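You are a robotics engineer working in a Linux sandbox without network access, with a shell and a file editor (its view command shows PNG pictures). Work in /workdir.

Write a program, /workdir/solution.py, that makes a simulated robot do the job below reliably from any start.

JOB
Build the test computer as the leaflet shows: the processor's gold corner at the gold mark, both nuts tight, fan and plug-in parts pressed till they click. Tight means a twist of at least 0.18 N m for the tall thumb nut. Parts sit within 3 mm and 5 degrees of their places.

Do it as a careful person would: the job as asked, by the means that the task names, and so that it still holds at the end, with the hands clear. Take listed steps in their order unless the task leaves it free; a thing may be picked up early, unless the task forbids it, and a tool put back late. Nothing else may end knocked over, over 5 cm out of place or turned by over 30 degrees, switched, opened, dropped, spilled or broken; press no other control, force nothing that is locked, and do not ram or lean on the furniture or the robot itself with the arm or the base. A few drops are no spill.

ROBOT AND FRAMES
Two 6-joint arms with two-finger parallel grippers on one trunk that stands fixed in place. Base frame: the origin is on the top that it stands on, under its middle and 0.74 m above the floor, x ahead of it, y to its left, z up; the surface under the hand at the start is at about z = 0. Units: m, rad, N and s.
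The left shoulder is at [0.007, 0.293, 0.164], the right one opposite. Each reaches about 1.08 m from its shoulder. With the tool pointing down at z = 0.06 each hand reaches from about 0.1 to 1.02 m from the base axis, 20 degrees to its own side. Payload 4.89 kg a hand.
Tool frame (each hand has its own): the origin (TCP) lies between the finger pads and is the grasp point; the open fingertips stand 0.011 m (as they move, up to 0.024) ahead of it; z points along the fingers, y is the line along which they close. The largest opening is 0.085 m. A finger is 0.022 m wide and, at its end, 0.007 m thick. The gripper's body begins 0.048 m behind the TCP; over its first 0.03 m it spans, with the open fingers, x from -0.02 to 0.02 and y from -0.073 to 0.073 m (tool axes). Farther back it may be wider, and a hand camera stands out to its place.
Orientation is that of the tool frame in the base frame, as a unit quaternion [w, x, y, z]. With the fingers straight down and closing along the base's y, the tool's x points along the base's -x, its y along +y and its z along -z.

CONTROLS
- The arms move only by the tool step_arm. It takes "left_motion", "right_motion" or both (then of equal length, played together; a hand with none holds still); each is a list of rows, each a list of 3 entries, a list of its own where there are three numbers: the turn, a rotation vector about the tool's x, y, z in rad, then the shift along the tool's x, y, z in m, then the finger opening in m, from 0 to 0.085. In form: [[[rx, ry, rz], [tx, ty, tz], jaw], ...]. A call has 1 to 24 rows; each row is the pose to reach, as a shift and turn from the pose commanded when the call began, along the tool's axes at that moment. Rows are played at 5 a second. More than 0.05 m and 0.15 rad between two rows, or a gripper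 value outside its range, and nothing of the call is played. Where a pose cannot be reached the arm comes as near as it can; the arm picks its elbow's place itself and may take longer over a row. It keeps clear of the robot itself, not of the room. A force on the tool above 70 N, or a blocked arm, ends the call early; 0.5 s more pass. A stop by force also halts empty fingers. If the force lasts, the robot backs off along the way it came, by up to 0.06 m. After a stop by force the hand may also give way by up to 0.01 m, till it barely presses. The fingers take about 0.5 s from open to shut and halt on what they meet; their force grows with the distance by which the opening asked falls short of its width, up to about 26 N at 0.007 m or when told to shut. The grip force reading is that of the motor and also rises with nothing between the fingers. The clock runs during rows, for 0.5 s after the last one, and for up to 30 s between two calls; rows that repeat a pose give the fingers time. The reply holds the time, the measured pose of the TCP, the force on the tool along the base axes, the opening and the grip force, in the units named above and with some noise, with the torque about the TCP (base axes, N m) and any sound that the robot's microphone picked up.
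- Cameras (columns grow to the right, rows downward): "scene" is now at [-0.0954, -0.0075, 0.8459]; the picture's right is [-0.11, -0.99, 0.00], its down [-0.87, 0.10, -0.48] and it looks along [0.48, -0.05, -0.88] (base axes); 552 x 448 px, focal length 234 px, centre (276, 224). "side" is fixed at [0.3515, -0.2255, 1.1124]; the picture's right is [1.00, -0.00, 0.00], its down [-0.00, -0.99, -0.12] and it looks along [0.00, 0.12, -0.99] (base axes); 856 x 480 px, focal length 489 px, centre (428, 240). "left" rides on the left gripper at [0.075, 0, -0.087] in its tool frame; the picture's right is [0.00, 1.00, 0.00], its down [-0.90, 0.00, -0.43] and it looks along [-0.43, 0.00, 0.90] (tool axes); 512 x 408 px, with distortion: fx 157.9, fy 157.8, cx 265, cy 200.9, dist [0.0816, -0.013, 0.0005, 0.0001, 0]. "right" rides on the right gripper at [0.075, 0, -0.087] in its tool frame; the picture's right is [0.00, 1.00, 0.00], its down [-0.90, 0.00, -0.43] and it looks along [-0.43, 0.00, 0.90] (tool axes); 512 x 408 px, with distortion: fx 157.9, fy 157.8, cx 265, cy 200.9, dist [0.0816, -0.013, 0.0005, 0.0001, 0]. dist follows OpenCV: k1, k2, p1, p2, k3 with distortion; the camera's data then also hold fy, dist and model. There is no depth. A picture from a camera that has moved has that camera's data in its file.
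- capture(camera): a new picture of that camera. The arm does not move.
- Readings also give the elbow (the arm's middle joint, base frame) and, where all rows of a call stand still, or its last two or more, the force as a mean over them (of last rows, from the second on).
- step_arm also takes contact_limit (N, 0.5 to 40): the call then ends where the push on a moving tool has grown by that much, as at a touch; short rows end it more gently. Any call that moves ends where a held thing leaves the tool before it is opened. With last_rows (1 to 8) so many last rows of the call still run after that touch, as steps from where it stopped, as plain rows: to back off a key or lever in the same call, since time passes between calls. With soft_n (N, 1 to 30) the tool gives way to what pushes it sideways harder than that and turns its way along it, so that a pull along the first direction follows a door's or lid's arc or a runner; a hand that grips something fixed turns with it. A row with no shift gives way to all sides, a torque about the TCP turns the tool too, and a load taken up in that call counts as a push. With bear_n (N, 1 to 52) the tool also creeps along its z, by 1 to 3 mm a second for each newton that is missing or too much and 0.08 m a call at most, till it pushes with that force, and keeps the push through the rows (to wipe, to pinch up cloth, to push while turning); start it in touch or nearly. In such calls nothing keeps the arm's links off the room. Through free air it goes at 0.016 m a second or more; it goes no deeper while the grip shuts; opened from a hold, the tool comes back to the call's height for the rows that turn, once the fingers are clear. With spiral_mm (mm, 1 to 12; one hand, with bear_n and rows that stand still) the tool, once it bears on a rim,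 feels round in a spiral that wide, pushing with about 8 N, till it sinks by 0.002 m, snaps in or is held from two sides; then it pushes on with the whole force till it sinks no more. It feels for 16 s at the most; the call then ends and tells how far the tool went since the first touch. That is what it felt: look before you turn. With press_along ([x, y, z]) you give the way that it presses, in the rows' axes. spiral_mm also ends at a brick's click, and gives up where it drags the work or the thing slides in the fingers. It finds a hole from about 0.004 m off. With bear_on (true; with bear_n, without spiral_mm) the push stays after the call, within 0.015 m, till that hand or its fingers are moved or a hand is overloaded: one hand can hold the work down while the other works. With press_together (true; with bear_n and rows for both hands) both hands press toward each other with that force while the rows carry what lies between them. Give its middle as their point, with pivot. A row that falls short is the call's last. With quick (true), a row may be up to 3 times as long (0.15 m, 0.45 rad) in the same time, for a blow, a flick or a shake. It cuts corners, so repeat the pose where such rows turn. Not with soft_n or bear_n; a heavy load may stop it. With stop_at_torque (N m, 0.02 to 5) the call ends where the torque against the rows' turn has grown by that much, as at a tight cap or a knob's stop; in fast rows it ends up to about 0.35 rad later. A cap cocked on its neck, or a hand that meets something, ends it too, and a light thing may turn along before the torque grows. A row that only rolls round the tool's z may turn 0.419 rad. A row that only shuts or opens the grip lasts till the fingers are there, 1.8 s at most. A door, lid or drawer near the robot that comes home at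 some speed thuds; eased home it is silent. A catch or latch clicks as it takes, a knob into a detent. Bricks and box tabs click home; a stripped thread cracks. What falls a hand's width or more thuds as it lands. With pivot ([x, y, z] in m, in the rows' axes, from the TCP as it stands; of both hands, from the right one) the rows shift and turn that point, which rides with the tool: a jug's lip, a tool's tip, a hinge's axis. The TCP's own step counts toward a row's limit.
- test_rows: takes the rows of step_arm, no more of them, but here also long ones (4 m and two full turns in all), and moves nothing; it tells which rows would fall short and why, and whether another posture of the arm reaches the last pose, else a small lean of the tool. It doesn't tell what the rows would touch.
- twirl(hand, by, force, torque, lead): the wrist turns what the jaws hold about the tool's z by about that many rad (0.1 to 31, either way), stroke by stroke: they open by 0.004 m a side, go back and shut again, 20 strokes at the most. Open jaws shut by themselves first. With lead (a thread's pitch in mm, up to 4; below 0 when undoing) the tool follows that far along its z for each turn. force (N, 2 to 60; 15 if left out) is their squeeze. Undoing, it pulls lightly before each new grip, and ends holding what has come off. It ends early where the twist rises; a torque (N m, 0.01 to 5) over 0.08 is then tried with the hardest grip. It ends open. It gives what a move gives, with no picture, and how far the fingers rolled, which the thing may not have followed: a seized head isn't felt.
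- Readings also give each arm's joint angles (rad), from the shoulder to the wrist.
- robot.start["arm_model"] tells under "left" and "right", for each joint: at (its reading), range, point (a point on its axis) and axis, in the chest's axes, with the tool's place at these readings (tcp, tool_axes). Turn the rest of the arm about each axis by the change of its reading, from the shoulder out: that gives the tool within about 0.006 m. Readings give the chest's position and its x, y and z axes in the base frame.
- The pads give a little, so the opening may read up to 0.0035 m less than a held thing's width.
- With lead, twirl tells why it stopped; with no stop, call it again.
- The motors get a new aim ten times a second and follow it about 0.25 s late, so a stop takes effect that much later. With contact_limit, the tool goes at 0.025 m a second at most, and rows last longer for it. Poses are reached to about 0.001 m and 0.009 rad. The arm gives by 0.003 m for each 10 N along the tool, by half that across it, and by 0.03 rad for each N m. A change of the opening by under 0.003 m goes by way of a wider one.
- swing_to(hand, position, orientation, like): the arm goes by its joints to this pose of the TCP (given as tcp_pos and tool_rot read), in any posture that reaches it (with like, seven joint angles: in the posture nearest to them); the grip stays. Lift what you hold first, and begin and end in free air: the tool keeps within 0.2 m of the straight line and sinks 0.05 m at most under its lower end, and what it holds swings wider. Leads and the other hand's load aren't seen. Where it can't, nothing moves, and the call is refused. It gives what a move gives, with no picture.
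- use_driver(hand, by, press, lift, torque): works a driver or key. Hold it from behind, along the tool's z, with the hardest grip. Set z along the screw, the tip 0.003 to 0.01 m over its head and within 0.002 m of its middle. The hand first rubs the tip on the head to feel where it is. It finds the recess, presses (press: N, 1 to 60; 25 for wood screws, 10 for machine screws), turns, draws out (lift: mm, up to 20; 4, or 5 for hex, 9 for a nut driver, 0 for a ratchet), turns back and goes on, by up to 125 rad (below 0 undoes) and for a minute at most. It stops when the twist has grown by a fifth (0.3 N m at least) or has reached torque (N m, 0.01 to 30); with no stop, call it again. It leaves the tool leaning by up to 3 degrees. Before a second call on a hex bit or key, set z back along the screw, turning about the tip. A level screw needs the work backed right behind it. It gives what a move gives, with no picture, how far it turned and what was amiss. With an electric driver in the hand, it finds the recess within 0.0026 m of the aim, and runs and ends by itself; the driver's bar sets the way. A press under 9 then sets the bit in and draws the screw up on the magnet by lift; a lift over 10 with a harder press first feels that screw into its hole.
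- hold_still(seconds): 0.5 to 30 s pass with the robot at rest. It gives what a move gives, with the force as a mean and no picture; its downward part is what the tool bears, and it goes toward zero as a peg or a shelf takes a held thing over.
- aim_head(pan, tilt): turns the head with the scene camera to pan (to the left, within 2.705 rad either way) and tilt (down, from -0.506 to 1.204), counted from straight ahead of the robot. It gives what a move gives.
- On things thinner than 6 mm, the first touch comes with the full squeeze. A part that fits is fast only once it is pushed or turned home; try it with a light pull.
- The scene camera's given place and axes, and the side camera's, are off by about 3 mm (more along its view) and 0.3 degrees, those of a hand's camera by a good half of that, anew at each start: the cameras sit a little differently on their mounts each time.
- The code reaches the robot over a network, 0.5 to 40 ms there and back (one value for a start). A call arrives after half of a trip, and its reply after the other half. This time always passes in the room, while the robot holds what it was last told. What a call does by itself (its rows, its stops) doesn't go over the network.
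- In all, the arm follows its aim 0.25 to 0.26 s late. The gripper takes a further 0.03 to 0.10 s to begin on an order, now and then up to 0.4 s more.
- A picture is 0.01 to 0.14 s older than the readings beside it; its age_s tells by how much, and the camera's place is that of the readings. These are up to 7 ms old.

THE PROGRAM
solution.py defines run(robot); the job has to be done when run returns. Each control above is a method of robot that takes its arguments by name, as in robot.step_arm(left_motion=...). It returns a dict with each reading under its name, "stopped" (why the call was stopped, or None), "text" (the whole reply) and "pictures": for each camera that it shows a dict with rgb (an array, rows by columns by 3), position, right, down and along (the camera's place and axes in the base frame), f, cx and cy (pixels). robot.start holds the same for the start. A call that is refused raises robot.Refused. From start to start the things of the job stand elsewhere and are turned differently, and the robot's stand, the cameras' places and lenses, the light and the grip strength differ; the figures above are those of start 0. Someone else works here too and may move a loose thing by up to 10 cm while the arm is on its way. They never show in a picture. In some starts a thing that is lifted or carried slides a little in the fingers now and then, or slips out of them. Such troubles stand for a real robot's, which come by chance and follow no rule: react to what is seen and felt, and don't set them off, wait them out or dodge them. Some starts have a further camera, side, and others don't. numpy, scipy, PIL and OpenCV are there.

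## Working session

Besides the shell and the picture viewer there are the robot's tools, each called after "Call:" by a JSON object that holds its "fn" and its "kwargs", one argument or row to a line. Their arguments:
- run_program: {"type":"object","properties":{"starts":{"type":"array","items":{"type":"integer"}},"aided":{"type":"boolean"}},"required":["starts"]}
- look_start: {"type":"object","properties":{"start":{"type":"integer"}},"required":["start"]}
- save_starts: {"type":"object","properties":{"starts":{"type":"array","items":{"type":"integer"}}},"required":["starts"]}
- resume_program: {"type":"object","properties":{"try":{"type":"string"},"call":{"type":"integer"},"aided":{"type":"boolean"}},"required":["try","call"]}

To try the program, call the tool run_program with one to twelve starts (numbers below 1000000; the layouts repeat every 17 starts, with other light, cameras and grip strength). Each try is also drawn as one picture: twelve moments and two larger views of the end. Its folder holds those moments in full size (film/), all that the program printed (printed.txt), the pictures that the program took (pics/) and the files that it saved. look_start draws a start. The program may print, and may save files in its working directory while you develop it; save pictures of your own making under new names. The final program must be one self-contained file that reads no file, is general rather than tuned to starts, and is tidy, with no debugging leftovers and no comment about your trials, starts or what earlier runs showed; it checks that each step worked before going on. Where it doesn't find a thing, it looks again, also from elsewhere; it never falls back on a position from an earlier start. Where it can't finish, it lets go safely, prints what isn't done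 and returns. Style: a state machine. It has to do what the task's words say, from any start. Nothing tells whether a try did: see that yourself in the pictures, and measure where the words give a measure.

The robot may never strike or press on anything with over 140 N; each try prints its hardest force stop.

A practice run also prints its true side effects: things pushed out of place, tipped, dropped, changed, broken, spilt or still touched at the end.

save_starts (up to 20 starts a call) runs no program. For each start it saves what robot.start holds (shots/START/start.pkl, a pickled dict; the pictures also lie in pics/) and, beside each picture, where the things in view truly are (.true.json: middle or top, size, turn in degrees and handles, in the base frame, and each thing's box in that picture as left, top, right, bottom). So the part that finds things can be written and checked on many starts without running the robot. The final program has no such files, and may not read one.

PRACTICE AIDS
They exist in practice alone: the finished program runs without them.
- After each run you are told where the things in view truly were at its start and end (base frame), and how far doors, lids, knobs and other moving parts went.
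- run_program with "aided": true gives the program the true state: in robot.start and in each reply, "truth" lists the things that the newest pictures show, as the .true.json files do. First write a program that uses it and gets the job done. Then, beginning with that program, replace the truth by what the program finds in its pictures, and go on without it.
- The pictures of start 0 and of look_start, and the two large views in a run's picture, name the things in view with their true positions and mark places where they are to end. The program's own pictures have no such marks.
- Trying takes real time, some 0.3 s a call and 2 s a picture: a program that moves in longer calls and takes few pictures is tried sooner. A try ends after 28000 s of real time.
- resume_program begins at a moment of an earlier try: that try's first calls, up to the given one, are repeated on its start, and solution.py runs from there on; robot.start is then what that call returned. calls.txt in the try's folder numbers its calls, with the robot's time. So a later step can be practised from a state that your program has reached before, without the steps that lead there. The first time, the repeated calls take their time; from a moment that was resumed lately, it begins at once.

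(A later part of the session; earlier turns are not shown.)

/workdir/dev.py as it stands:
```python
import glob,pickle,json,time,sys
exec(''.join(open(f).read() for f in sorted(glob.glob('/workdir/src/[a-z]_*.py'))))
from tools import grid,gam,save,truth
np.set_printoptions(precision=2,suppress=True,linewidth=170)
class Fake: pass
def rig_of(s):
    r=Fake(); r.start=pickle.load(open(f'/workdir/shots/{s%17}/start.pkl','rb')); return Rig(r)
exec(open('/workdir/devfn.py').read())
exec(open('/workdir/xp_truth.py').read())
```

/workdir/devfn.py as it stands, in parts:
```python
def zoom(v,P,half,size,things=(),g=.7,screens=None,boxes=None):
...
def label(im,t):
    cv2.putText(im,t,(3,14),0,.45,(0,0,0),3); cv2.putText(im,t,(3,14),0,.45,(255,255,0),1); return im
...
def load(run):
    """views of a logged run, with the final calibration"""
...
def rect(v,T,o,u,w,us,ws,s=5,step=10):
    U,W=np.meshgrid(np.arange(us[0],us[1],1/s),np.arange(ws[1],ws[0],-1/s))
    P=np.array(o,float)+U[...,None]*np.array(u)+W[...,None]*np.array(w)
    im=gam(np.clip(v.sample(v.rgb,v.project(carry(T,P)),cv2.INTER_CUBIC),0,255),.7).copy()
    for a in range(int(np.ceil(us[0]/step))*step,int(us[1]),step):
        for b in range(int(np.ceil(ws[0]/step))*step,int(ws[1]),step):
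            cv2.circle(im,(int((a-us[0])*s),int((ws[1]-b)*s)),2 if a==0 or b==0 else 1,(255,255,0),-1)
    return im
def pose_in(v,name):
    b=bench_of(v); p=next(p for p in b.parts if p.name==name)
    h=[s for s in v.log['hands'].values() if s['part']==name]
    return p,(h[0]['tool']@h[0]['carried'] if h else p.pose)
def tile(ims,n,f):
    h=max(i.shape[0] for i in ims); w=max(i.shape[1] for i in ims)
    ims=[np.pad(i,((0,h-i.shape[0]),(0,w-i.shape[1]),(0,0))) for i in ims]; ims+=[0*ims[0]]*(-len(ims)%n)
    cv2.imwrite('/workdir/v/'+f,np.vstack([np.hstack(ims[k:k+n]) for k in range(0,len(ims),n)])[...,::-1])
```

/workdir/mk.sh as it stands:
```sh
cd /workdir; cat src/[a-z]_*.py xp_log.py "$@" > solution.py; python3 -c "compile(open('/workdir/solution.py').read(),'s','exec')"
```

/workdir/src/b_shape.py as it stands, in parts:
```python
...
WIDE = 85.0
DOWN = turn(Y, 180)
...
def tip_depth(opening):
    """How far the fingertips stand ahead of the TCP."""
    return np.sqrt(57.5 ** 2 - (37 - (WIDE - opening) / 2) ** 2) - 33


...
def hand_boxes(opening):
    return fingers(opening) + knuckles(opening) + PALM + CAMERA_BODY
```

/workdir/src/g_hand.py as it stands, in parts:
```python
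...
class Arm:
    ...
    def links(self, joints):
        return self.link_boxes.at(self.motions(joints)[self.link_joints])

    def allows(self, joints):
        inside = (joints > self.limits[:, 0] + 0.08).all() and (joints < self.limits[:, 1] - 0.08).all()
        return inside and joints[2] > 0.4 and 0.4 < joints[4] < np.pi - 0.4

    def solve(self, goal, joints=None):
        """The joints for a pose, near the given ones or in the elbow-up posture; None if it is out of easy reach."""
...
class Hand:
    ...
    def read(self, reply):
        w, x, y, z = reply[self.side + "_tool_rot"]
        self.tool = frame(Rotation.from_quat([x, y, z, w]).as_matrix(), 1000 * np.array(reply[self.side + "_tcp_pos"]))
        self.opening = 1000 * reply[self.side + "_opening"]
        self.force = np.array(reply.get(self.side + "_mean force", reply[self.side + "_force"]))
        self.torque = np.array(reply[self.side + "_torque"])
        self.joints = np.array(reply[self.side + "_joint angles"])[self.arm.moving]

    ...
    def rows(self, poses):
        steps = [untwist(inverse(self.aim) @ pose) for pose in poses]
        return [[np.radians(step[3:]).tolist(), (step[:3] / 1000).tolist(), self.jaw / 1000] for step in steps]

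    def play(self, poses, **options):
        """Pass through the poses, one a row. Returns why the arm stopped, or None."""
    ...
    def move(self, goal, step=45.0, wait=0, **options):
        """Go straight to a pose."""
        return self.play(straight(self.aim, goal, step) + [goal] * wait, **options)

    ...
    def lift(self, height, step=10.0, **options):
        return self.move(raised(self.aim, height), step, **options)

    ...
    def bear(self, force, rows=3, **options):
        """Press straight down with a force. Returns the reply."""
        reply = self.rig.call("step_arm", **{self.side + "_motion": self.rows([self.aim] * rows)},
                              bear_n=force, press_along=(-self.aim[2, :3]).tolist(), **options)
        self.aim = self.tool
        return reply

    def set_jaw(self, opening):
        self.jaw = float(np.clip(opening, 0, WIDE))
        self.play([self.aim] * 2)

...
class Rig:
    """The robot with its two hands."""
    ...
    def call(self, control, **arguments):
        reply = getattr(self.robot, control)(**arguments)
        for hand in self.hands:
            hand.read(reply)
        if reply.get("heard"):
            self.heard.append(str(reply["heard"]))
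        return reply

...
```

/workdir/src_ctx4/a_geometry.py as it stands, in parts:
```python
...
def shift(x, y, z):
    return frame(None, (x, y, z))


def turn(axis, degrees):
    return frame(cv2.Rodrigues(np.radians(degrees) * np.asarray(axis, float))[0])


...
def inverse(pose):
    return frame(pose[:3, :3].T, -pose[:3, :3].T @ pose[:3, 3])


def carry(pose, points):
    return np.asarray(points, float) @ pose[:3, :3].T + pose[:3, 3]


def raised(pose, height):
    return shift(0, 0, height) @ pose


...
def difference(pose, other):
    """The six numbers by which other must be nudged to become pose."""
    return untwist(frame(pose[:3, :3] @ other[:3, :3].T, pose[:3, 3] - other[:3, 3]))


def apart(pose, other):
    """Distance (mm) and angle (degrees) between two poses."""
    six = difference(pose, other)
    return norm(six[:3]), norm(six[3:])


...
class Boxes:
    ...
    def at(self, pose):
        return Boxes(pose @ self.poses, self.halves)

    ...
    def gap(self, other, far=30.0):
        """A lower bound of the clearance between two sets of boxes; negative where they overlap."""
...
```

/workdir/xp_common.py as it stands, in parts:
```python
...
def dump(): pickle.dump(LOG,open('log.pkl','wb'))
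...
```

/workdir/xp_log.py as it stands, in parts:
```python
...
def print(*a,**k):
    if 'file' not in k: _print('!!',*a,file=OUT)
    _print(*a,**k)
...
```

View /workdir/v/u2.png

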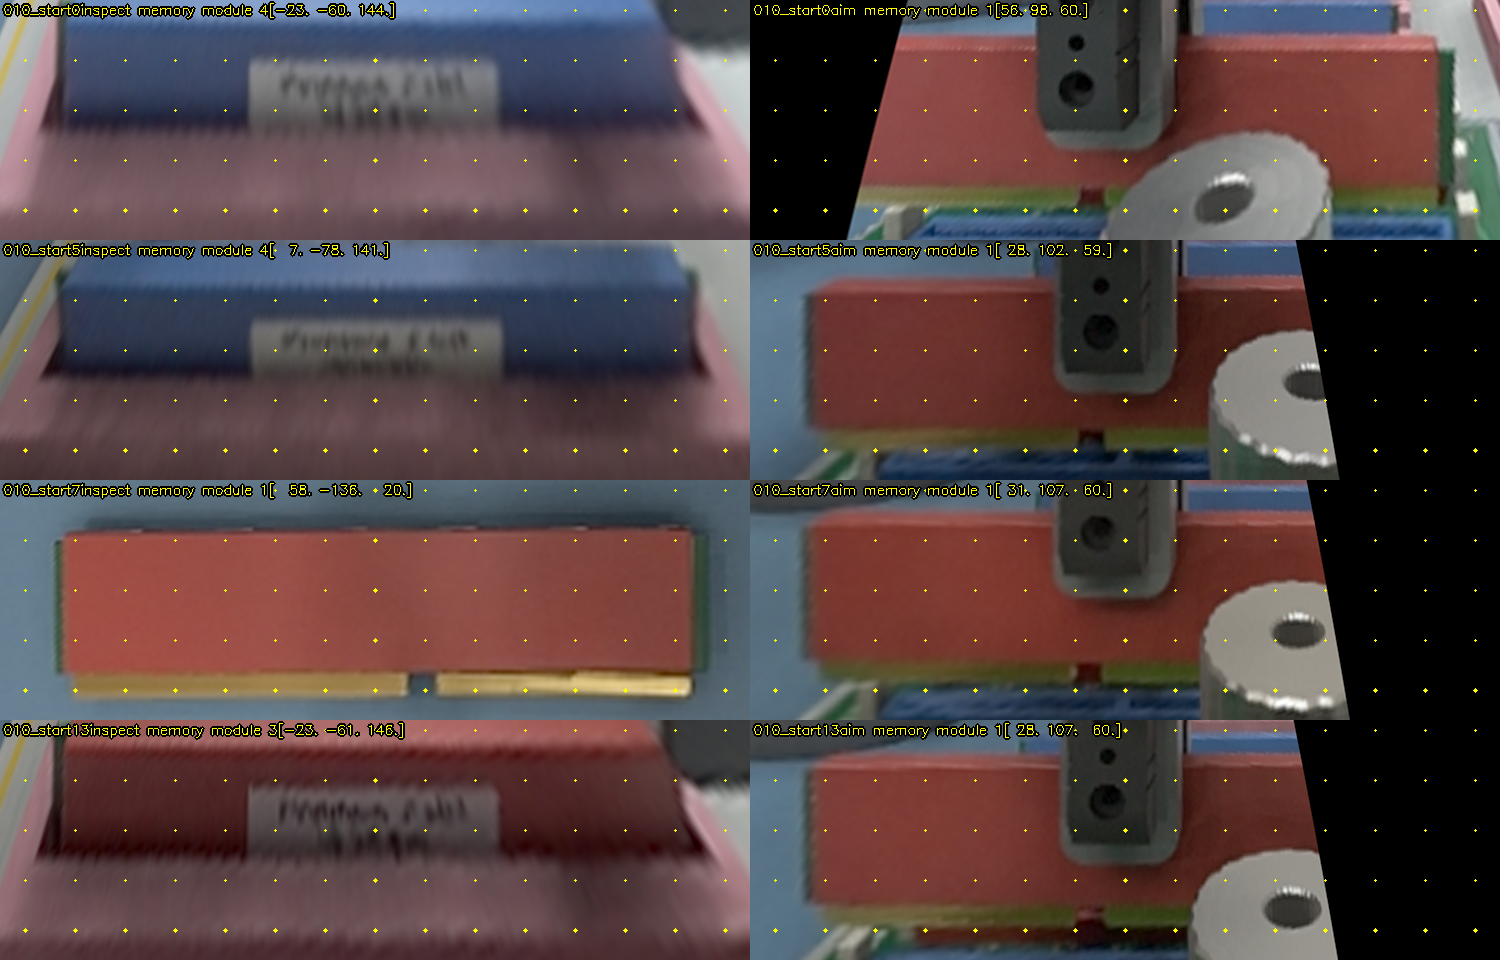

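View /workdir/v/u2b.png

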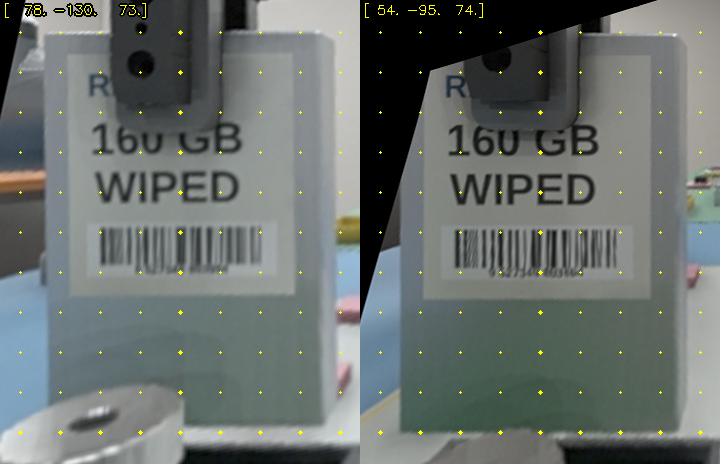

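```bash
cd /workdir; export OMP_NUM_THREADS=1 OPENBLAS_NUM_THREADS=1; cat > u3.py <<'E'
exec(open('/workdir/dev.py').read())
ims=[]
for run in ('010_start0','010_start5','010_start13'):
    V,rig,d=load(run)
    W=[v for v in V if v.tag in('inspect battery','aim battery')]
    for v in W[:1]+W[-1:]:
        p,T=pose_in(v,'battery')
        if T is None: continue
        e=carry(inverse(T),v.eye)
        ims.append(label(rect(v,T,(0,0,20),Y,X,(-55,55),(-22,22),6),run+v.tag+str(e.round())))
tile(ims,2,'u3.png')
V,rig,d=load('010_start0')
for t in V[-1].log['truth'] or []: print(t)
print(pickle.load(open('truths.pkl','rb'))[6])
E
python3 u3.py | cut -c1-1500
```

```text
{'name': 'salvaged processor', 'centre': [0.364, -0.057, 0.028], 'size': [0.038, 0.038, 0.005], 'yaw': -89.0, 'tilt': 0, 'foot_top_z': [0.026, 0.031]}
{'name': 'copper block', 'centre': [0.364, -0.057, 0.035], 'size': [0.038, 0.038, 0.008], 'yaw': -90.0, 'tilt': 0, 'foot_top_z': [0.031, 0.039]}
{'name': 'finned cooler', 'centre': [0.363, -0.057, 0.057], 'size': [0.114, 0.05, 0.037], 'yaw': -90.0, 'tilt': 0, 'foot_top_z': [0.039, 0.076]}
{'name': 'backup battery', 'centre': [0.259, -0.05, 0.031], 'size': [0.085, 0.018, 0.021], 'yaw': 90.0, 'tilt': 0, 'foot_top_z': [0.02, 0.041]}
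{'name': 'tall thumb nut', 'centre': [0.364, -0.104, 0.063], 'size': [0.026, 0.026, 0.038], 'yaw': -39.0, 'tilt': 0, 'foot_top_z': [0.044, 0.082]}
{'name': 'tall thumb nut', 'centre': [0.364, -0.01, 0.063], 'size': [0.026, 0.026, 0.038], 'yaw': 35.0, 'tilt': 0, 'foot_top_z': [0.044, 0.082]}
{'name': 'cooling fan', 'centre': [0.363, -0.057, 0.076], 'size': [0.05, 0.05, 0.015], 'yaw': 180.0, 'tilt': 0, 'foot_top_z': [0.069, 0.084]}
{'name': 'memory module', 'centre': [0.331, -0.143, 0.039], 'size': [0.006, 0.133, 0.034], 'yaw': -90.0, 'tilt': 0, 'foot_top_z': [0.022, 0.056]}
{'name': 'memory module', 'centre': [0.331, -0.16, 0.04], 'size': [0.006, 0.133, 0.034], 'yaw': -90.0, 'tilt': 13, 'foot_top_z': [0.022, 0.058]}
{'name': 'memory module', 'centre': [0.331, -0.181, 0.039], 'size': [0.006, 0.133, 0.034], 'yaw': -90.0, 'tilt': 10, 'foot_top_z': [0.022, 0.057]}
{'name': 'memory module', 'centre': [0.331, -0.203, 0.04], 'size': [0.006, 0.133, 0.034], 'yaw': -90.0, 'tilt': 1, 'foot_top_z': [0.023, 0.057]}
{'name': 'network card', 'centre': [0.157, -0.182, 0.006], 'size': [0.08, 0.017, 0.053], 'yaw': -90.0, 'tilt': 90, 'foot_top_z': [-0.007, 0.019]}
{'name': 'buzzer', 'centre': [0.268, -0.118, 0.033], 'size': [0.017, 0.017, 0.023], 'yaw': -90.0, 'tilt': 0, 'foot_top_z': [0.021, 0.044]}
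{'name': 'disk drive', 'centre': [0.357, 0.032, 0.07], 'size': [0.012, 0.07, 0.1], 'yaw': -90.0, 'tilt': 0, 'foot_top_z': [0.02, 0.12]}
{'name': 'computer kitting board', 'centre': [0.375, -0.085, 0.016], 'size': [0.76, 0.3, 0.032], 'yaw': -90.0, 'tilt': 0, 'foot_top_z': [0.0, 0.032]}
{'name': 'leaflet', 'centre': [0.65, -0.057, 0.133], 'size': [0.42, 0.193, 0.265], 'yaw': -91.0, 'tilt': 0, 'foot_top_z': [0.0, 0.265]}
[{'name': 'salvaged processor', 'centre': [0.265, 0.105, 0.02], 'size': [0.038, 0.038, 0.005], 'yaw': -90.0, 'tilt': 0, 'foot_top_z': [0.018, 0.023], 'box': [452, -14, 486, 11]}, {'name': 'copper block', 'centre': [0.265, 0.175, 0.022], 'size': [0.038, 0.038, 0.008], 'yaw': -90.0, 'tilt': 0, 'foot_top_z': [0.018, 0.026], 'box': [496, -14, 534, 9]}, {'name': 'finned cooler', 'centre': [0.209, 0.267, 0.029], 'size': [0.114, 0.05, 0.037], 'yaw': 159.0, 'tilt': 11, 'foot_top_z': [0.0, 0.057]}, {'name': 'backup battery', 'centre': [0.191, -0.292, 0.009], 'size': [0.085, 0.018, 0.021], 'yaw': -75.0, 'tilt': 90, 'foot_top_z': [0.0, 0.018]}, {'name': 'tall thumb nut', 'centre': [0.449, 0.037, 0.027], 'size': [0.026, 0.026, 0.038], 'yaw': -82.0, 'tilt': 0, 'foot_top_z': [0.008, 0.046], 'box': [378, 118, 400, 133]}, {'name': 'tall thumb nut', 'centre': [0.4, 0.184, 0.027], 'size': [0.026, 0.026, 0.038], 'yaw': -180.0, 'tilt': 0, 'foot_top_z': [0.008, 0.046], 'box': [463, 83, 500, 102]}, {'name': 'cooling fan', 'centre': [0.336, 0.287, 0.019], 'size': [0.05, 0.05, 0.015], 'yaw': -170.0, 'tilt': 23, 'foot_top_z': [0.001, 0.038]}, {'name': 'memory module', 'centre': [0.315, -0.314, 0.025], 'size': [0.006, 0.133, 0.034], 'yaw': -90.0, 'tilt': 2, 'foot_top_z': [0.008, 0.042], 'box': [201, -9, 219, 89]}, {'name': 'memory module', 'centre': [0.315, -0.274, 0.025], 'size': [0.006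, 0.133, 0.034], 'yaw': -90.0, 'tilt': 2, 'foot_top_z': [0.008, 0.042], 'box': [228, -8, 239, 90]}, {'name': 'memory
```

View /workdir/v/u3.png

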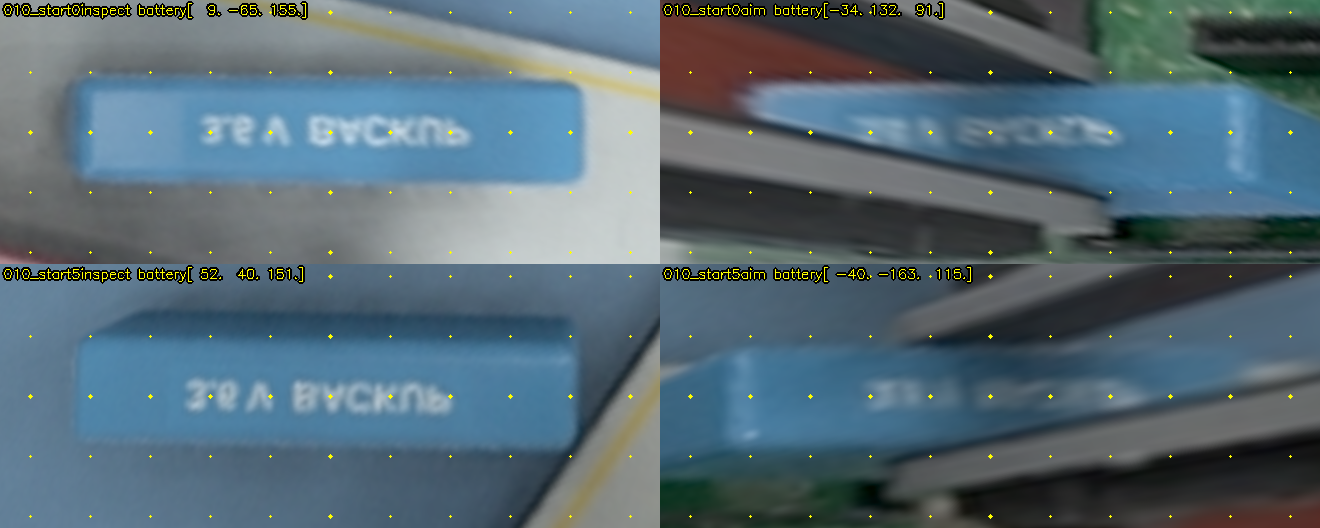

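```bash
cd /workdir; export OMP_NUM_THREADS=1 OPENBLAS_NUM_THREADS=1; cat > u4.py <<'E'
import pickle,numpy as np
for s in (0,5,7,13):
    d=pickle.load(open(f'/workdir/runs/010_start{s}/log.pkl','rb')); last=None; B=d['board'][:3,3]
    print('==',s)
    for l in d['log']:
        m=[(int(t['centre'][1]*1e3-B[1]),int(t['centre'][2]*1e3),t['tilt']) for t in l['truth'] or [] if t['name']=='memory module' and t['centre'][1]*1e3-B[1]>-135 and t['centre'][2]<.045]
        if m and m!=last and len(m)>=len(last or []): print(l['n'],l['tag'],m); last=m
E
python3 u4.py;  W=170 sh lg.sh 010_start0 'insert memory module 2' 'inspect network' | grep -v 'inspect\|load'
```

```text
== 0
291 check memory module 1 [(-58, 39, 1)]
315 check memory module 2 [(-55, 39, 11), (-76, 40, 4)]
340 check memory module 3 [(-55, 39, 10), (-74, 40, 12), (-96, 40, 3)]
367 aim memory module 4 [(-55, 39, 10), (-74, 40, 12), (-96, 39, 3)]
375 check memory module 4 [(-55, 39, 10), (-74, 40, 13), (-95, 39, 10), (-117, 40, 1)]
454 check buzzer [(-57, 39, 0), (-74, 40, 13), (-95, 39, 10), (-117, 40, 1)]
== 5
284 check memory module 1 [(-57, 39, 0)]
303 aim memory module 2 [(-57, 39, 1)]
315 check memory module 2 [(-54, 39, 12), (-76, 40, 5)]
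347 check memory module 3 [(-54, 39, 12), (-75, 40, 9), (-97, 39, 2)]
460 hand_over buzzer [(-54, 39, 12), (-75, 40, 10), (-97, 39, 2)]
484 check buzzer [(-55, 39, 9), (-75, 40, 10), (-97, 39, 2)]
515 check battery [(-55, 39, 9), (-74, 40, 10), (-96, 39, 2)]
== 7
372 check memory module 2 [(-78, 40, 3)]
401 check memory module 3 [(-76, 40, 8), (-98, 39, 1)]
433 check memory module 4 [(-76, 40, 7), (-98, 39, 3), (-113, 34, 34)]
444 thumb memory module 4 [(-76, 40, 7), (-98, 39, 2), (-111, 34, 34)]
== 13
289 check memory module 1 [(-58, 40, 1)]
317 check memory module 2 [(-55, 40, 11), (-78, 40, 1)]
343 check memory module 3 [(-55, 40, 11), (-76, 40, 8), (-98, 40, 0)]
370 check memory module 4 [(-55, 40, 11), (-76, 40, 8), (-95, 40, 9), (-117, 40, 2)]
insert memory module 2 #307 t657
 OFFSET
 #309 r [1.7 -0.5 12.9 0 0.1 0] e-t[0 0.3 -0.6] y-90 t0 F [-0.7 -0.9 0.2] o6.0
 #310 r [1.4 -0.1 7.3 0 -0.3 0] e-t[-0.4 0.7 -0.2] y-90 t2 F [-0.1 0.4 -0.4] o6.0 ["TOUCH
 #311 r [2 0.1 6.7 0 -0.2 0] e-t[-0.8 0.9 0.2] y-90 t2 F [-1.3 -0.1 3.7] {b5} o6.0
 #312 r [-0.7 1.9 1.7 -0.7 0.9 0.5] e-t[-0.1 0.9 -0.8] y-90 t4 F [0 0 7.1] {b10 sp3} o6.0 [ heard: snap, S: it sank and bears again, or is held from two sides; the comman
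check memory module 2 #314 t678
 measure memory module 2 0.46 [0.5 -0.4 2.5 -4.8 -0.1 -0.1] [0.76, 0.18] tilt 5 e-t[0.8 -0.3 -0.1] y-90 t4
 r w6 o22 c5.2+2.1 tip[0 0 27] z[0 0 -1] y[0 1 0] -> r w6 o16 c5.2+3.9 tip[0 0 27] z[0 0 -1] y[0 1 0]
insert memory module 3 #331 t702
 OFFSET
 #332 r [-1.4 0 15.2 0.5 -0.2 -0.2] e-t[0 -0.6 -0.3] y-90 t2 F [-0.6 0 0.2] o5.9
 #333 r [-0.2 0.4 10.4 0.5 -0.4 -0.2] e-t[0 -0.2 -0.1] y-90 t2 F [3.1 0.1 0] o5.9 ["TOUCH
 #334 r [-0.3 0.6 9.4 0.5 -0.3 -0.2] e-t[0.1 0 -0.1] y-90 t2 F [2.6 -0.7 3.2] {b5} o5.9
 #335 r [-0.2 2 5.1 -0.1 0.9 -0.2] e-t[0.5 0.5 -0.4] y-90 t1 F [0.2 0.1 7.7] {b10 sp3} o5.9 [ S: it sank and bears again, or is held from two sides; the commanded pose is
 #336 r [-0.2 2.1 5 -0.1 0.9 -0.1] e-t[0.5 0.6 -0.5] y-90 t2 F [-3.6 -1.4 12.5] {b14} o5.9
 #337 r [0.1 1.7 1.2 -0.2 0.9 -0.2] e-t[0.8 0.2 -1.3] y-90 t3 F [-3.9 -2 15.2] {b20} o5.9 [heard: snap]
check memory module 3 #339 t719
 measure memory module 3 0.86 [0.3 -0.3 1.9 -4.2 0 0.1] [0.86, 0.84] tilt 4 e-t[0.7 -0.6 -0.6] y-90 t3
 r w6 o22 c5.2+2.2 tip[0 0 27] z[0 0 -1] y[0 1 0] -> r w6 o16 c5.2+3.8 tip[0 0 27] z[0 0 -1] y[0 1 0]
insert memory module 4 #357 t744
 OFFSET
 #362 r [0 1.8 14.4 0.3 0.2 0] e-t[0.7 -0.1 1] y-90 t1 F [0.8 -0.6 -0.4] o6.0
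 #363 r [0.8 2 7.6 0.3 0.2 0] e-t[0.5 0.1 1.2] y-90 t1 F [-1 -1.4 -0.5] o6.0 ["TOUCH
 #364 r [0.6 2.1 7.5 0.3 0.2 0] e-t[0.3 0.2 1.1] y-90 t1 F [-0.9 -0.1 4.8] {b5} o6.0
 #365 r [0 -0.8 6.5 0.5 -0.6 -0.2] e-t[0.4 -0.9 0.1] y-90 t3 F [0.1 -0.4 7.3] {b10 sp3} o6.0 [ S: it sank and bears again, or is held from two sides; the commanded pose i
 #366 r [-0.3 -0.8 26.3 0.5 -0.5 -0.1] e-t[0.2 -0.9 -0.1] y-90 t3 F [-0.3 -0.3 -0.4] o6.0
insert memory module 4 #368 t761
 #369 r [-0.4 0.1 15.4 0.3 0 -0.1] e-t[-0.1 -0.1 -0.1] y-90 t1 F [-0.6 0.7 0.1] o6.0
 #370 r [0.1 0.3 8.4 0.3 0 -0.1] e-t[0.4 0.1 -0.1] y-90 t1 F [0.7 -0.2 -1.1] o6.0 ["TOUCH
 #371 r [0 0.2 7.4 0.3 0.2 -0.1] e-t[0.4 0 -0.1] y-90 t1 F [-3.6 0.1 3.5] {b5} o6.0
 #372 r [0.5 0.8 1.2 0.7 -1.1 -0.3] e-t[0.5 0.5 -1.3] y-90 t1 F [0.8 0.6 7.5] {b10 sp3} o6.0 [ heard: snap, S: it sank and bears again, or is held from two sides; the com
check memory module 4 #374 t784
 measure memory module 4 0.48 [0.2 -0.7 2.6 -2.3 0 0.1] [0.72, 0.25] tilt 2 e-t[0.6 -0.2 0.1] y-90 t1
```

```bash
cd /workdir; cat > xp5.py <<'E'

def run(robot):
    rig=Rig(robot); rig.job=None; h=rig.right; out=[]
    kit=[t for t in robot.start['truth'] if 'kitting' in t['name']][0]['centre']; bed=np.array(kit)*1e3-(45,0,0); bed[2]=0
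    print([(t['name'][:8],t['centre']) for t in robot.start['truth'] if t['centre'][1]<-.2])
    # self collision
    h.move(shift(330,-330,200)@DOWN)
    for bearing in (-30,20,70):
      for yaw in (0,90,180,270):
        for r in range(270,140,-10):
            P=shift(60+r*np.cos(np.radians(bearing)),-420+r*np.sin(np.radians(bearing)),50)@turn(Z,yaw+bearing-(360 if yaw>180 else 0))@DOWN
            q=h.arm.solve(P)
            t=robot.test_rows(right_motion=h.rows([raised(P,150),P]))['text']
            if q is not None:
                L=h.arm.links(q); g=(L[6:]+hand_boxes(WIDE).at(P)).gap(L[:3],far=200)
            out.append((bearing,yaw,r,None if q is None else round(g),t))
            if 'short' in t and 'no row' not in t.lower() or q is None:
                if 'body' in t or q is None: print(bearing,yaw,r,None if q is None else round(g),t[-150:].replace('\n','|')); break
    pickle.dump(out,open('out.pkl','wb')); print(out[0])
    # finger profile
    h.set_jaw(0)
    for yaw,ds in((90,(1.5,3,4.5,6,8,11,15,20)),(0,(1.5,4,8,20))):
      for d in ds:
        P=shift(*(bed+(105+8.5+27,-215,30-d+tip_depth(0))))@turn(Z,yaw)@DOWN
        if d==1.5: h.move(raised(h.aim,60)); h.move(raised(P,80))
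        h.move(P,10,wait=2); h.aim=h.tool if apart(h.aim,h.tool)[0]>2 else h.aim
        h.move(shift(-22,0,0)@P,1,contact_limit=2.5)
        tip=carry(h.tool,(0,0,tip_depth(0)))-bed
        print('yaw',yaw,'depth %.1f thick %.1f'%(30-tip[2],tip[0]-113.5),h.force)
        h.move(shift(8,0,0)@h.aim)
    h.lift(60)
    P=shift(*(bed+(105,-215,30+4+tip_depth(0))))@DOWN
    h.move(raised(P,40)); h.move(P,wait=1); print('before',difference(h.tool,P))
    r=rig.call('swing_to',hand='right',position=(P[:3,3]/1e3).tolist(),orientation=[0,0,1,0]); h.aim=P; print('swung',difference(h.tool,P),r['time_s'],rig.last['stopped'])
    r=h.bear(20,5); print([l for l in r['text'].split('\n') if l.startswith(('right','time','stop','the'))]); z=h.tool
    h.play([h.aim]*3); print('still',difference(h.tool,z),h.force)
    h.lift(30,wait=2); print('lifted 30',difference(h.tool,z),h.force)
E
sh mk.sh xp5.py
```

```text
(no output)
```

Call:
{"fn": "run_program", "kwargs": {
  "starts": [0],
  "aided": true
}}

```text
start 0: the program ran to its end; ended at 98 s after 121 calls; force stops 0; side effects: none; picture: runs/011_start0/film.png
truly, at the start (base frame, m): salvaged processor middle [0.265, 0.105, 0.02], turned -90.0 degrees; copper block middle [0.265, 0.175, 0.022], turned -90.0 degrees; finned cooler middle [0.176, -0.074, 0.019], turned -108.0 degrees; backup battery middle [0.356, -0.438, 0.019], turned -13.0 degrees; tall thumb nut middle [0.386, 0.081, 0.027], turned -56.0 degrees; tall thumb nut middle [0.467, 0.146, 0.027], turned 148.0 degrees; cooling fan middle [0.367, 0.185, 0.021], turned -54.0 degrees; memory module middle [0.315, -0.314, 0.025], turned -90.0 degrees; memory module middle [0.315, -0.274, 0.025], turned -90.0 degrees; memory module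 middle [0.315, -0.354, 0.025], turned -90.0 degrees; memory module middle [0.315, -0.394, 0.025], turned -90.0 degrees; network card middle [0.573, -0.411, 0.006], turned 25.0 degrees; buzzer middle [0.182, 0.061, 0.008], turned 117.0 degrees; disk drive middle [0.45, 0.24, 0.058], turned -90.0 degrees; leaflet middle [0.65, -0.057, 0.133], turned -91.0 degrees; computer kitting board middle [0.375, -0.085, 0.016], turned -90.0 degrees
truly, at the end (base frame, m): salvaged processor middle [0.265, 0.105, 0.02], turned -90.0 degrees; copper block middle [0.265, 0.175, 0.022], turned -90.0 degrees; finned cooler middle [0.176, -0.074, 0.019], turned -108.0 degrees; backup battery middle [0.356, -0.438, 0.019], turned -13.0 degrees; tall thumb nut middle [0.386, 0.081, 0.027], turned -56.0 degrees; tall thumb nut middle [0.467, 0.146, 0.027], turned 149.0 degrees; cooling fan middle [0.367, 0.185, 0.021], turned -54.0 degrees; memory module middle [0.315, -0.314, 0.025], turned -90.0 degrees; memory module middle [0.315, -0.274, 0.025], turned -90.0 degrees; memory module middle [0.315, -0.354, 0.025], turned -90.0 degrees; memory module middle [0.315, -0.394, 0.025], turned -90.0 degrees; network card middle [0.573, -0.411, 0.006], turned 25.0 degrees; buzzer middle [0.182, 0.061, 0.008], turned 117.0 degrees; disk drive middle [0.45, 0.24, 0.058], turned -90.0 degrees; leaflet middle [0.65, -0.057, 0.133], turned -91.0 degrees; computer kitting board middle [0.375, -0.085, 0.016], turned -90.0 degrees
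posture reaches the last pose from here; it does with the tool turned by [-0.244, 0.105, 0.0] rad about the base axes)
20 90 220 None  0.006 m and 0.0 rad; no clear posture reaches the last pose from here; it does with the tool turned by [-0.105, -0.244, 0.0] rad about the base axes)
20 180 220 None by 0.006 m and 0.0 rad; no clear posture reaches the last pose from here; it does with the tool turned by [0.244, 0.087, 0.0] rad about the base axes)
20 270 220 None y 0.007 m and 0.0 rad; no clear posture reaches the last pose from here; it does with the tool turned by [-0.087, 0.244, 0.0] rad about the base axes)
70 0 220 None  0.009 m and 0.0 rad; no clear posture reaches the last pose from here; it does with the tool turned by [-0.244, -0.105, 0.0] rad about the base axes)
70 90 220 None y 0.008 m and 0.0 rad; no clear posture reaches the last pose from here; it does with the tool turned by [0.105, -0.244, 0.0] rad about the base axes)
70 180 220 None by 0.005 m and 0.0 rad; no clear posture reaches the last pose from here; it does with the tool turned by [0.087, 0.244, 0.0] rad about the base axes)
70 270 220 None y 0.007 m and 0.0 rad; no clear posture reaches the last pose from here; it does with the tool turned by [-0.244, 0.087, 0.0] rad about the base axes)
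(-30, 0, 270, 30, 'every row is in reach')
yaw 90 depth 1.6 thick 6.2 [ 0.  -0.4 -0.5]
yaw 90 depth 2.2 thick 6.2 [ 1.1  0.5 -0.1]
yaw 90 depth 4.9 thick 10.9 [ 0.6 -0.3  0.3]
yaw 90 depth 5.8 thick 11.1 [0.3 0.8 0. ]
yaw 90 depth 8.2 thick 12.3 [-0.1 -1.1 -0.2]
yaw 90 depth 11.6 thick 12.8 [ 1.2  0.5 -0.7]
yaw 90 depth 14.4 thick 12.6 [0.4 0.5 0.2]
yaw 90 depth 20.7 thick 12.6 [-0.4 -0.3 -1.1]
yaw 0 depth 1.7 thick 11.0 [-0.1  0.1 -0.2]
yaw 0 depth 3.4 thick 11.1 [-0.5  0.1  0.8]
yaw 0 depth 7.8 thick 11.0 [ 0.5 -0.9 -0.5]
yaw 0 depth 20.5 thick 11.2 [ 0.8 -0.6  0.2]
before [-1.2  0.7 -0.  -0.1  0.  -0. ]
swung [ 0.   0.5  0.1 -0.1  0.  -0. ] 93.4 None
['time_s: 94.9', 'right_tcp_pos: [0.435, -0.3004, 0.0557]', 'right_tool_rot: [0.0, 0.0, 1.0, -0.001]', 'right_force: [-5.8, -0.6, 20.2]', 'right_mean force: [-5.45, -0.89, 18.14]', 'right_torque: [0.01, 0.13, 0.02]', 'right_opening: 0.0', 'right_grasp_force: 16.1', 'right_joint angles: [-0.037, 0.019, 0.0, 2.389, 2.407, 1.573, -0.038]', 'right_elbow: [0.0686, -0.4129, 0.5877]', "right joints allow a turn about the tool's z of: [2.967, -2.967]"]
still [0.1 0.  0.  0.  0.  0. ] [-6.2 -0.1 20.2]
lifted 30 [-0.5  0.8 24.4  0.   0.   0. ] [0.  0.2 0.2]
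```

```bash
cd /workdir; export OMP_NUM_THREADS=1 OPENBLAS_NUM_THREADS=1; cat > u5.py <<'E'
exec(open('/workdir/dev.py').read())
o=pickle.load(open('runs/011_start0/out.pkl','rb'))
print([x[:4] for x in o if x[4]!='every row is in reach' and x[3] is not None]); print([x for x in o if x[3] is None][0])
rig=rig_of(0); a=rig.right.arm; print(a.limits)
for P in [(290,-420,50),(280,-420,50),(250.6,-338.6,76.8),(250.6,-338.6,70),(250.6,-338.6,110),(252,-400,170),(230,-420,280)]:
    al=a.allows; a.allows=lambda j:True; q=a.solve(shift(*P)@DOWN); a.allows=al; print(P,q,a.allows(q))
E
python3 u5.py; grep -h 'out of reach' runs/0*/detail.txt | cut -c1-250 | head -20
```

```text
[(-30, 180, 270, 30), (-30, 180, 260, 30), (-30, 180, 250, 30), (-30, 180, 240, 30), (-30, 180, 230, 27)]
(-30, 0, 220, None, "right hand would fall short: row 2 (row 2: the arm would meet the robot's body; short by 0.009 m and 0.0 rad; no clear posture reaches the last pose from here; it does with the tool turned by [-0.07, 0.244, 0.0] rad about the base axes)")
[[-2.97  2.97]
 [-1.66  1.95]
 [ 0.03  2.86]
 [-1.15  4.76]
 [-2.97  2.97]
 [-3.05  3.05]]
(290, -420, 50) [-0.62 -0.58  2.77  2.19  1.57 -0.62] True
(280, -420, 50) [-0.66 -0.65  2.79  2.14  1.57 -0.66] False
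(250.6, -338.6, 76.8) [-0.3  -0.82  2.74  1.93  1.57 -0.3 ] True
(250.6, -338.6, 70) [-0.3  -0.8   2.76  1.96  1.57 -0.3 ] True
(250.6, -338.6, 110) [-0.3  -0.87  2.66  1.79  1.57 -0.3 ] True
(252, -400, 170) [-0.66 -0.98  2.52  1.54  1.57 -0.66] True
(230, -420, 280) [-0.91 -1.02  2.24  1.21  1.57 -0.91] True
     #364 r t723 [ 250.6 -338.6   76.8] F [-0.4  0.7  0.2]  o21.5 ["right hand out of reach, approached as far as the arm can: row 2 (row 2: the arm would meet the robot's body; short by 0.004 m and 0.0 rad)"]
```

```bash
cd /workdir; W=150 sh lg.sh 010_start7 'aim memory module 1' 'inspect memory module 2' | grep -v '^inspect' | head -60;  M=1 W=170 sh lg.sh 010_start7 'inspect memory module 4' 'inspect network' | head -40
```

```text
 load True [-0.6 -0.3 -0.1 1 0 0.2] [0.77, 1.07] e-t[0.6 0.3 0.4] y-90 t0
insert memory module 1 #274 t582
 OFFSET
 #278 r [-1 1.8 15.2 0.3 0.1 0] e-t[0.8 0 -0.3] y-90 t1 F [0.3 -0.1 0.1] o6.2
 #279 r [-0.7 3.2 8 0.3 0.2 0] e-t[1.1 0.4 -0.5] y-90 t1 F [-0.3 -0.2 1.2] o6.2 ["TOUCH
 #280 r [-0.6 2.6 7.7 0.2 0.5 0] e-t[1.2 -0.2 0.2] y-90 t1 F [0.3 -0.1 3.7] {b5} o6.2
 #281 r [1.1 0.5 6.9 -0.7 -2.4 0.3] e-t[1.1 -0.1 0.4] y-89 t2 F [-0.1 -0.5 7.5] {b10 sp3} o6.2 [ S: it sank and bears again, or is held from two sides
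 #282 r [0.7 0.5 26.6 -0.7 -2.3 0.3] e-t[0.7 -0.1 0.1] y-89 t2 F [-0.8 -0.3 0.3] o6.2
 load True [0.1 0 0.1 -0.2 0.2 -0] [0.78, 1.14] e-t[0.8 0 0.2] y-89 t2
insert memory module 1 #284 t598
 #286 r [0.5 0.1 14.8 -0.1 -0.1 0.2] e-t[1.1 0.2 0.3] y-90 t1 F [0.3 0.6 -0.9] o6.2
 #287 r [0.8 0.1 9 -0.1 -0.3 0.2] e-t[1.4 0.2 -0.5] y-90 t1 F [2.6 0.4 -1.8] o6.2 ["TOUCH
 #288 r [1 -0.3 7.6 -0.1 -0.1 -0.2] e-t[1.6 -0.2 0.1] y-90 t1 F [2.9 0.4 1.8] {b5} o6.2
 #289 r [1.1 -1.9 5.3 -0.2 0.7 0.1] e-t[1 0.2 -0.1] y-90 t3 F [-0.1 0.7 6.7] {b10 sp3} o6.4 [the right tool went since the first touch: [0.0009, -0.00
 #290 r [0.7 -2.4 27.5 -0.2 1.2 0.6] e-t[1.7 -0.3 0.1] y-89 t3 F [-0.2 -0.4 -0.1] o5.8
 load True [0.5 0.3 -0.2 -0.8 0.4 0] [0.94, 1.09] e-t[1.1 0.1 0.4] y-89 t3
insert memory module 1 #292 t623
 #297 r [0.2 0.3 15.6 0.1 0.2 0.1] e-t[1.1 0 0.1] y-90 t1 F [-0.1 0.6 -0.6] o5.8
 #298 r [0.7 0.4 10.2 0.1 0.2 0.1] e-t[0.6 0.1 -0.3] y-90 t1 F [-1.4 -0.1 1.2] o5.8 ["TOUCH
 #299 r [0.5 0.3 8.9 0.1 0.2 0.1] e-t[0.4 0 -0.6] y-90 t1 F [-0.9 -0.2 3.2] {b5} o5.8
 #300 r [0.7 -0.7 5.4 1 -0.7 -1.1] e-t[1.3 -0.2 -0] y-91 t2 F [-0.3 0 7.2] {b10 sp3} o5.8 [ S: it sank and bears again, or is held from two sides; the
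 #301 r [0.4 -0.6 27.4 1 -0.6 -1] e-t[1 -0.1 -0] y-91 t2 F [0.9 -0.3 0] o5.8
!! memory module 1: it does not go in
recover memory module 1 #301 t642
regrip memory module 1 #301 t642
set_down memory module 1 #301 t642
 #305 r [437 -566.9 47.1] F [0.3 0.3 0.7] o5.8 ["TOUCH
 r w33 o49 c10.9+4.0 tip[-35 2 17] z[0 1 -0] y[0 0 -1] -> l w6 o22 c1.6+3.4 tip[0 0 9] z[0 0 -1] y[0 1 0] PASS
!! memory module 1: the fingers did not close on it as they should
recover memory module 1 #318 t679
 r w33 o49 c10.9+4.8 tip[-35 2 17] z[0 1 -0] y[0 0 1] -> l w6 o22 c1.6+3.4 tip[0 0 9] z[0 0 -1] y[0 1 0] PASS
 #328 r [473.5 -584.2 29.7] F [-0.3 1.3 10.2] o0.0
!! memory module 1: the fingers did not close on it as they should
inspect memory module 4 #402 t818
!! memory module 4: the right hand was stopped on its way
recover memory module 4 #406 t825
inspect memory module 4 #406 t825
 measure memory module 4 0.61 [0.3 -0.7 1.3 -3.3 0.1 -0] [0.56, 0.65] tilt 3 e-t[0.8 -0.8 0.6] y-90 t1
 measure memory module 4 0.60 [-0.5 -3.9 0.1 -7 0 -0] [0.57, 0.62] tilt 3 e-t[0.8 -0.7 0.6] y-90 t1
 r w6 o22 c5.2+2.2 tip[0 0 27] z[0 0 -1] y[0 1 0] -> r w6 o16 c5.2+3.8 tip[0 0 27] z[0 0 -1] y[0 1 0]
 measure memory module 4 0.72 [0 0 0 0 0 0] [0.56, 0.65, 0.94] tilt 3 e-t[0.7 -0.7 0.6] y-90 t1
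 load True [0.7 -0.4 0.9 1 -0.1 0.2] [0.54, 0.45] e-t[0.3 0.4 -0.6] y-90 t0
insert memory module 4 #421 t845
 OFFSET
 #424 r [1.4 1 14.9 -0.2 -0.4 0.3] e-t[-0.7 -0.4 -0.6] y-90 t1 F [0.5 0.9 -0.6] o6.0
 #425 r [1.8 1.9 7.4 -0.2 -0.6 0.3] e-t[-0.4 -0.5 -0.1] y-90 t1 F [0.3 1.4 0.2] o6.0 ["TOUCH
 #426 r [2.1 1.9 7.3 -0.2 -0.6 0.2] e-t[-0.1 -0.5 -0.2] y-90 t1 F [-1.5 0.2 4.2] {b5} o6.0
 #427 r [3 1.8 5.2 0.2 -0.4 2] e-t[-0.1 -0.7 -1.2] y-88 t5 F [-0.1 0.8 7.6] {b10 sp3} o6.0 [the right tool went since the first touch: [0.0013, -0.0004, -0.0022]]
 #428 r [2.8 1.9 5 0.1 -0.2 3.2] e-t[-0.3 -1.6 -0.4] y-87 t5 F [0.1 2.8 12.8] {b14} o6.0
 #429 r [3.1 1.9 4.9 0.1 -0.2 3.2] e-t[0 -1.6 -0.5] y-87 t5 F [-1.1 2 18.5] {b20} o6.0
 #430 r [3.3 1.8 4.7 0.1 -0.2 3.2] e-t[0.2 -1.7 -0.7] y-87 t5 F [-0.1 1.4 24.9] {b26} o6.0
check memory module 4 #432 t878
 measure memory module 4 0.04 [0.4 0.3 0.8 -1.6 0.1 1.1] [0.17, -0.06] tilt 2 e-t[-4.6 -3.6 4.3] y-89 t34
thumb memory module 4 #434 t878
 #435 r [333.3 -204 115.8] F [0 0.4 -0.2] o0.0
 #436 r [330.5 -203.9 80.7] F [0.6 1 -0.1] o0.0
 #437 r [330.1 -203.9 73.9] F [-0.1 -1.2 1] o0.0 ["TOUCH
 #438 r [331 -204.3 72.8] F [-4.4 -3.1 17.1] {b20} o0.0
 #439 r [331.5 -204.2 72.4] F [-6.1 -5.9 28.6] {b30} o0.0
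 #440 r [332 -204.3 72.3] F [-7.7 -7.2 38.8] {b40} o0.0
 #441 r [332.5 -204.4 72.1] F [-7.5 -8.3 48.6] {b50} o0.0
 #442 r [330 -204.8 104] F [0.6 -1.1 0.8] o0.0
 #443 r [330 -204.8 103.9] F [0.1 0.2 -0] o85.5
```

```bash
cd /workdir; export OMP_NUM_THREADS=1 OPENBLAS_NUM_THREADS=1; awk '/set_down memory module 1/{on=1} /inspect memory module 2/{on=0} on' runs/010_start7/detail.txt | cut -c1-190; cat > u6.py <<'E'
exec(open('/workdir/dev.py').read())
V,rig,d=load('010_start7')
W=[v for v in V if 305<v.log['n']<340]
ims=[]
for v in W:
    t=[t for t in v.log['truth'] if t['name']=='memory module' and t['centre'][1]<-.5]
    print(v.log['n'],v.tag,t)
    if v.tag.startswith('approach'):
        p,T=pose_in(v,'memory module 1'); print(T.round(2)); ims.append(label(zoom(v,p.middle,90,500,[(p.design.shape,T)]),v.tag))
tile(ims,2,'u6.png')
E
python3 u6.py
```

```text
set_down memory module 1 #301 t642 real931
     #305 r t655 [ 437.  -566.9   47.1] F [0.3 0.3 0.7]  o5.8 ["stopped in row 6 (right hand): the force on the tool changed by as much as was asked; the commanded pose now lies on the row's
inspect memory module 1 #307 t658 real953
    measure memory module 1 -0.06 [ 0.9 -1.3  0.4 -0.  -1.3  0.3] ['-0.04', '-0.08'] tilt 1 
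    measure memory module 1 0.12 [-0.7 -0.3 -0.2  1.   1.6 -0.2] ['0.26', '-0.02'] tilt 6 
    measure memory module 1 1.30 [ 0.   0.2  0.4  0.6 -0.1  0.3] ['1.23', '1.33'] tilt 90  e-t[-0.2  0.7 -0. ] y91 t90
plan memory module 1 #311 t662 real961
    r w33 o49 c10.9+4.0 tip[-35.   2.  17.] z[ 0.  1. -0.] y[ 0. -0. -1.] -> l w6 o22 c1.6+3.4 tip[0. 0. 9.] z[ 0.  0. -1.] y[0. 1. 0.] PASS
approach memory module 1 #311 t662 real965
    measure memory module 1 1.26 [ 0.1 -0.  -0.   0.1  0.1 -0. ] ['1.24', '1.19', '1.29'] tilt 90  e-t[-0.1  0.7 -0.1] y91 t90
grasp memory module 1 #313 t672 real973
    settled in 1
!! memory module 1: the fingers did not close on it as they should
recover memory module 1 #318 t679 real979
inspect memory module 1 #318 t679 real979
    measure memory module 1 1.39 [-0.6  1.7  0.1  0.8 -0.1  0.4] ['1.33', '1.42'] tilt 91  e-t[ 0.5  0.3 -0.2] y-89 t90
    measure memory module 1 1.38 [-0.4 -0.  -0.1 -0.7 -0.6  0.1] ['1.32', '1.41'] tilt 91  e-t[ 0.5  0.3 -0.2] y-89 t90
    measure memory module 1 1.36 [-0.2  0.1 -1.4 -0.6 -1.2 -0.1] ['1.33', '1.38'] tilt 91  e-t[0.4 0.2 0.5] y-89 t90
plan memory module 1 #322 t685 real988
    r w33 o49 c10.9+4.8 tip[-35.   2.  17.] z[ 0.  1. -0.] y[0. 0. 1.] -> l w6 o22 c1.6+3.4 tip[0. 0. 9.] z[ 0.  0. -1.] y[0. 1. 0.] PASS
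approach memory module 1 #322 t685 real993
    measure memory module 1 1.32 [-0.1 -0.   0.1  0.1 -0.2 -0. ] ['1.31', '1.41', '1.12'] tilt 91  e-t[ 0.3  0.3 -0.1] y-89 t90
grasp memory module 1 #325 t701 real1008
    settled in 1
     #328 r t706 [ 473.5 -584.2   29.7] F [-0.3  1.3 10.2]  o0.0 
!! memory module 1: the fingers did not close on it as they should
next_part memory module 1 #330 t709 real1017
309 inspect memory module 1 [{'name': 'memory module', 'centre': [0.438, -0.586, 0.003], 'size': [0.006, 0.133, 0.034], 'yaw': 91.0, 'tilt': 90, 'foot_top_z': [0.0, 0.006]}]
311 inspect memory module 1 [{'name': 'memory module', 'centre': [0.438, -0.586, 0.003], 'size': [0.006, 0.133, 0.034], 'yaw': 91.0, 'tilt': 90, 'foot_top_z': [0.0, 0.006]}]
313 approach memory module 1 [{'name': 'memory module', 'centre': [0.438, -0.586, 0.003], 'size': [0.006, 0.133, 0.034], 'yaw': 91.0, 'tilt': 90, 'foot_top_z': [0.0, 0.006]}]
[[  -1.      0.      0.01  437.63]
 [  -0.01    0.     -1.   -568.72]
 [  -0.     -1.     -0.      2.99]
 [   0.      0.      0.      1.  ]]
320 inspect memory module 1 [{'name': 'memory module', 'centre': [0.437, -0.584, 0.003], 'size': [0.006, 0.133, 0.034], 'yaw': -89.0, 'tilt': 90, 'foot_top_z': [0.0, 0.006]}]
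322 inspect memory module 1 [{'name': 'memory module', 'centre': [0.437, -0.584, 0.003], 'size': [0.006, 0.133, 0.034], 'yaw': -89.0, 'tilt': 90, 'foot_top_z': [0.0, 0.006]}]
325 approach memory module 1 [{'name': 'memory module', 'centre': [0.437, -0.584, 0.003], 'size': [0.006, 0.133, 0.034], 'yaw': -89.0, 'tilt': 90, 'foot_top_z': [0.0, 0.006]}]
[[  -1.      0.      0.02  437.14]
 [  -0.02    0.02   -1.   -567.08]
 [  -0.     -1.     -0.02    3.09]
 [   0.      0.      0.      1.  ]]
332 inspect memory module 2 [{'name': 'memory module', 'centre': [0.437, -0.568, 0.003], 'size': [0.006, 0.133, 0.034], 'yaw': -89.0, 'tilt': 90, 'foot_top_z': [0.0, 0.006]}]
334 inspect memory module 2 [{'name': 'memory module', 'centre': [0.437, -0.568, 0.003], 'size': [0.006, 0.133, 0.034], 'yaw': -89.0, 'tilt': 90, 'foot_top_z': [0.0, 0.006]}]
336 find memory module 2 [{'name': 'memory module', 'centre': [0.437, -0.568, 0.003], 'size': [0.006, 0.133, 0.034], 'yaw': -89.0, 'tilt': 90, 'foot_top_z': [0.0, 0.006]}]
338 find memory module 2 [{'name': 'memory module', 'centre': [0.437, -0.568, 0.003], 'size': [0.006, 0.133, 0.034], 'yaw': -89.0, 'tilt': 90, 'foot_top_z': [0.0, 0.006]}]
```

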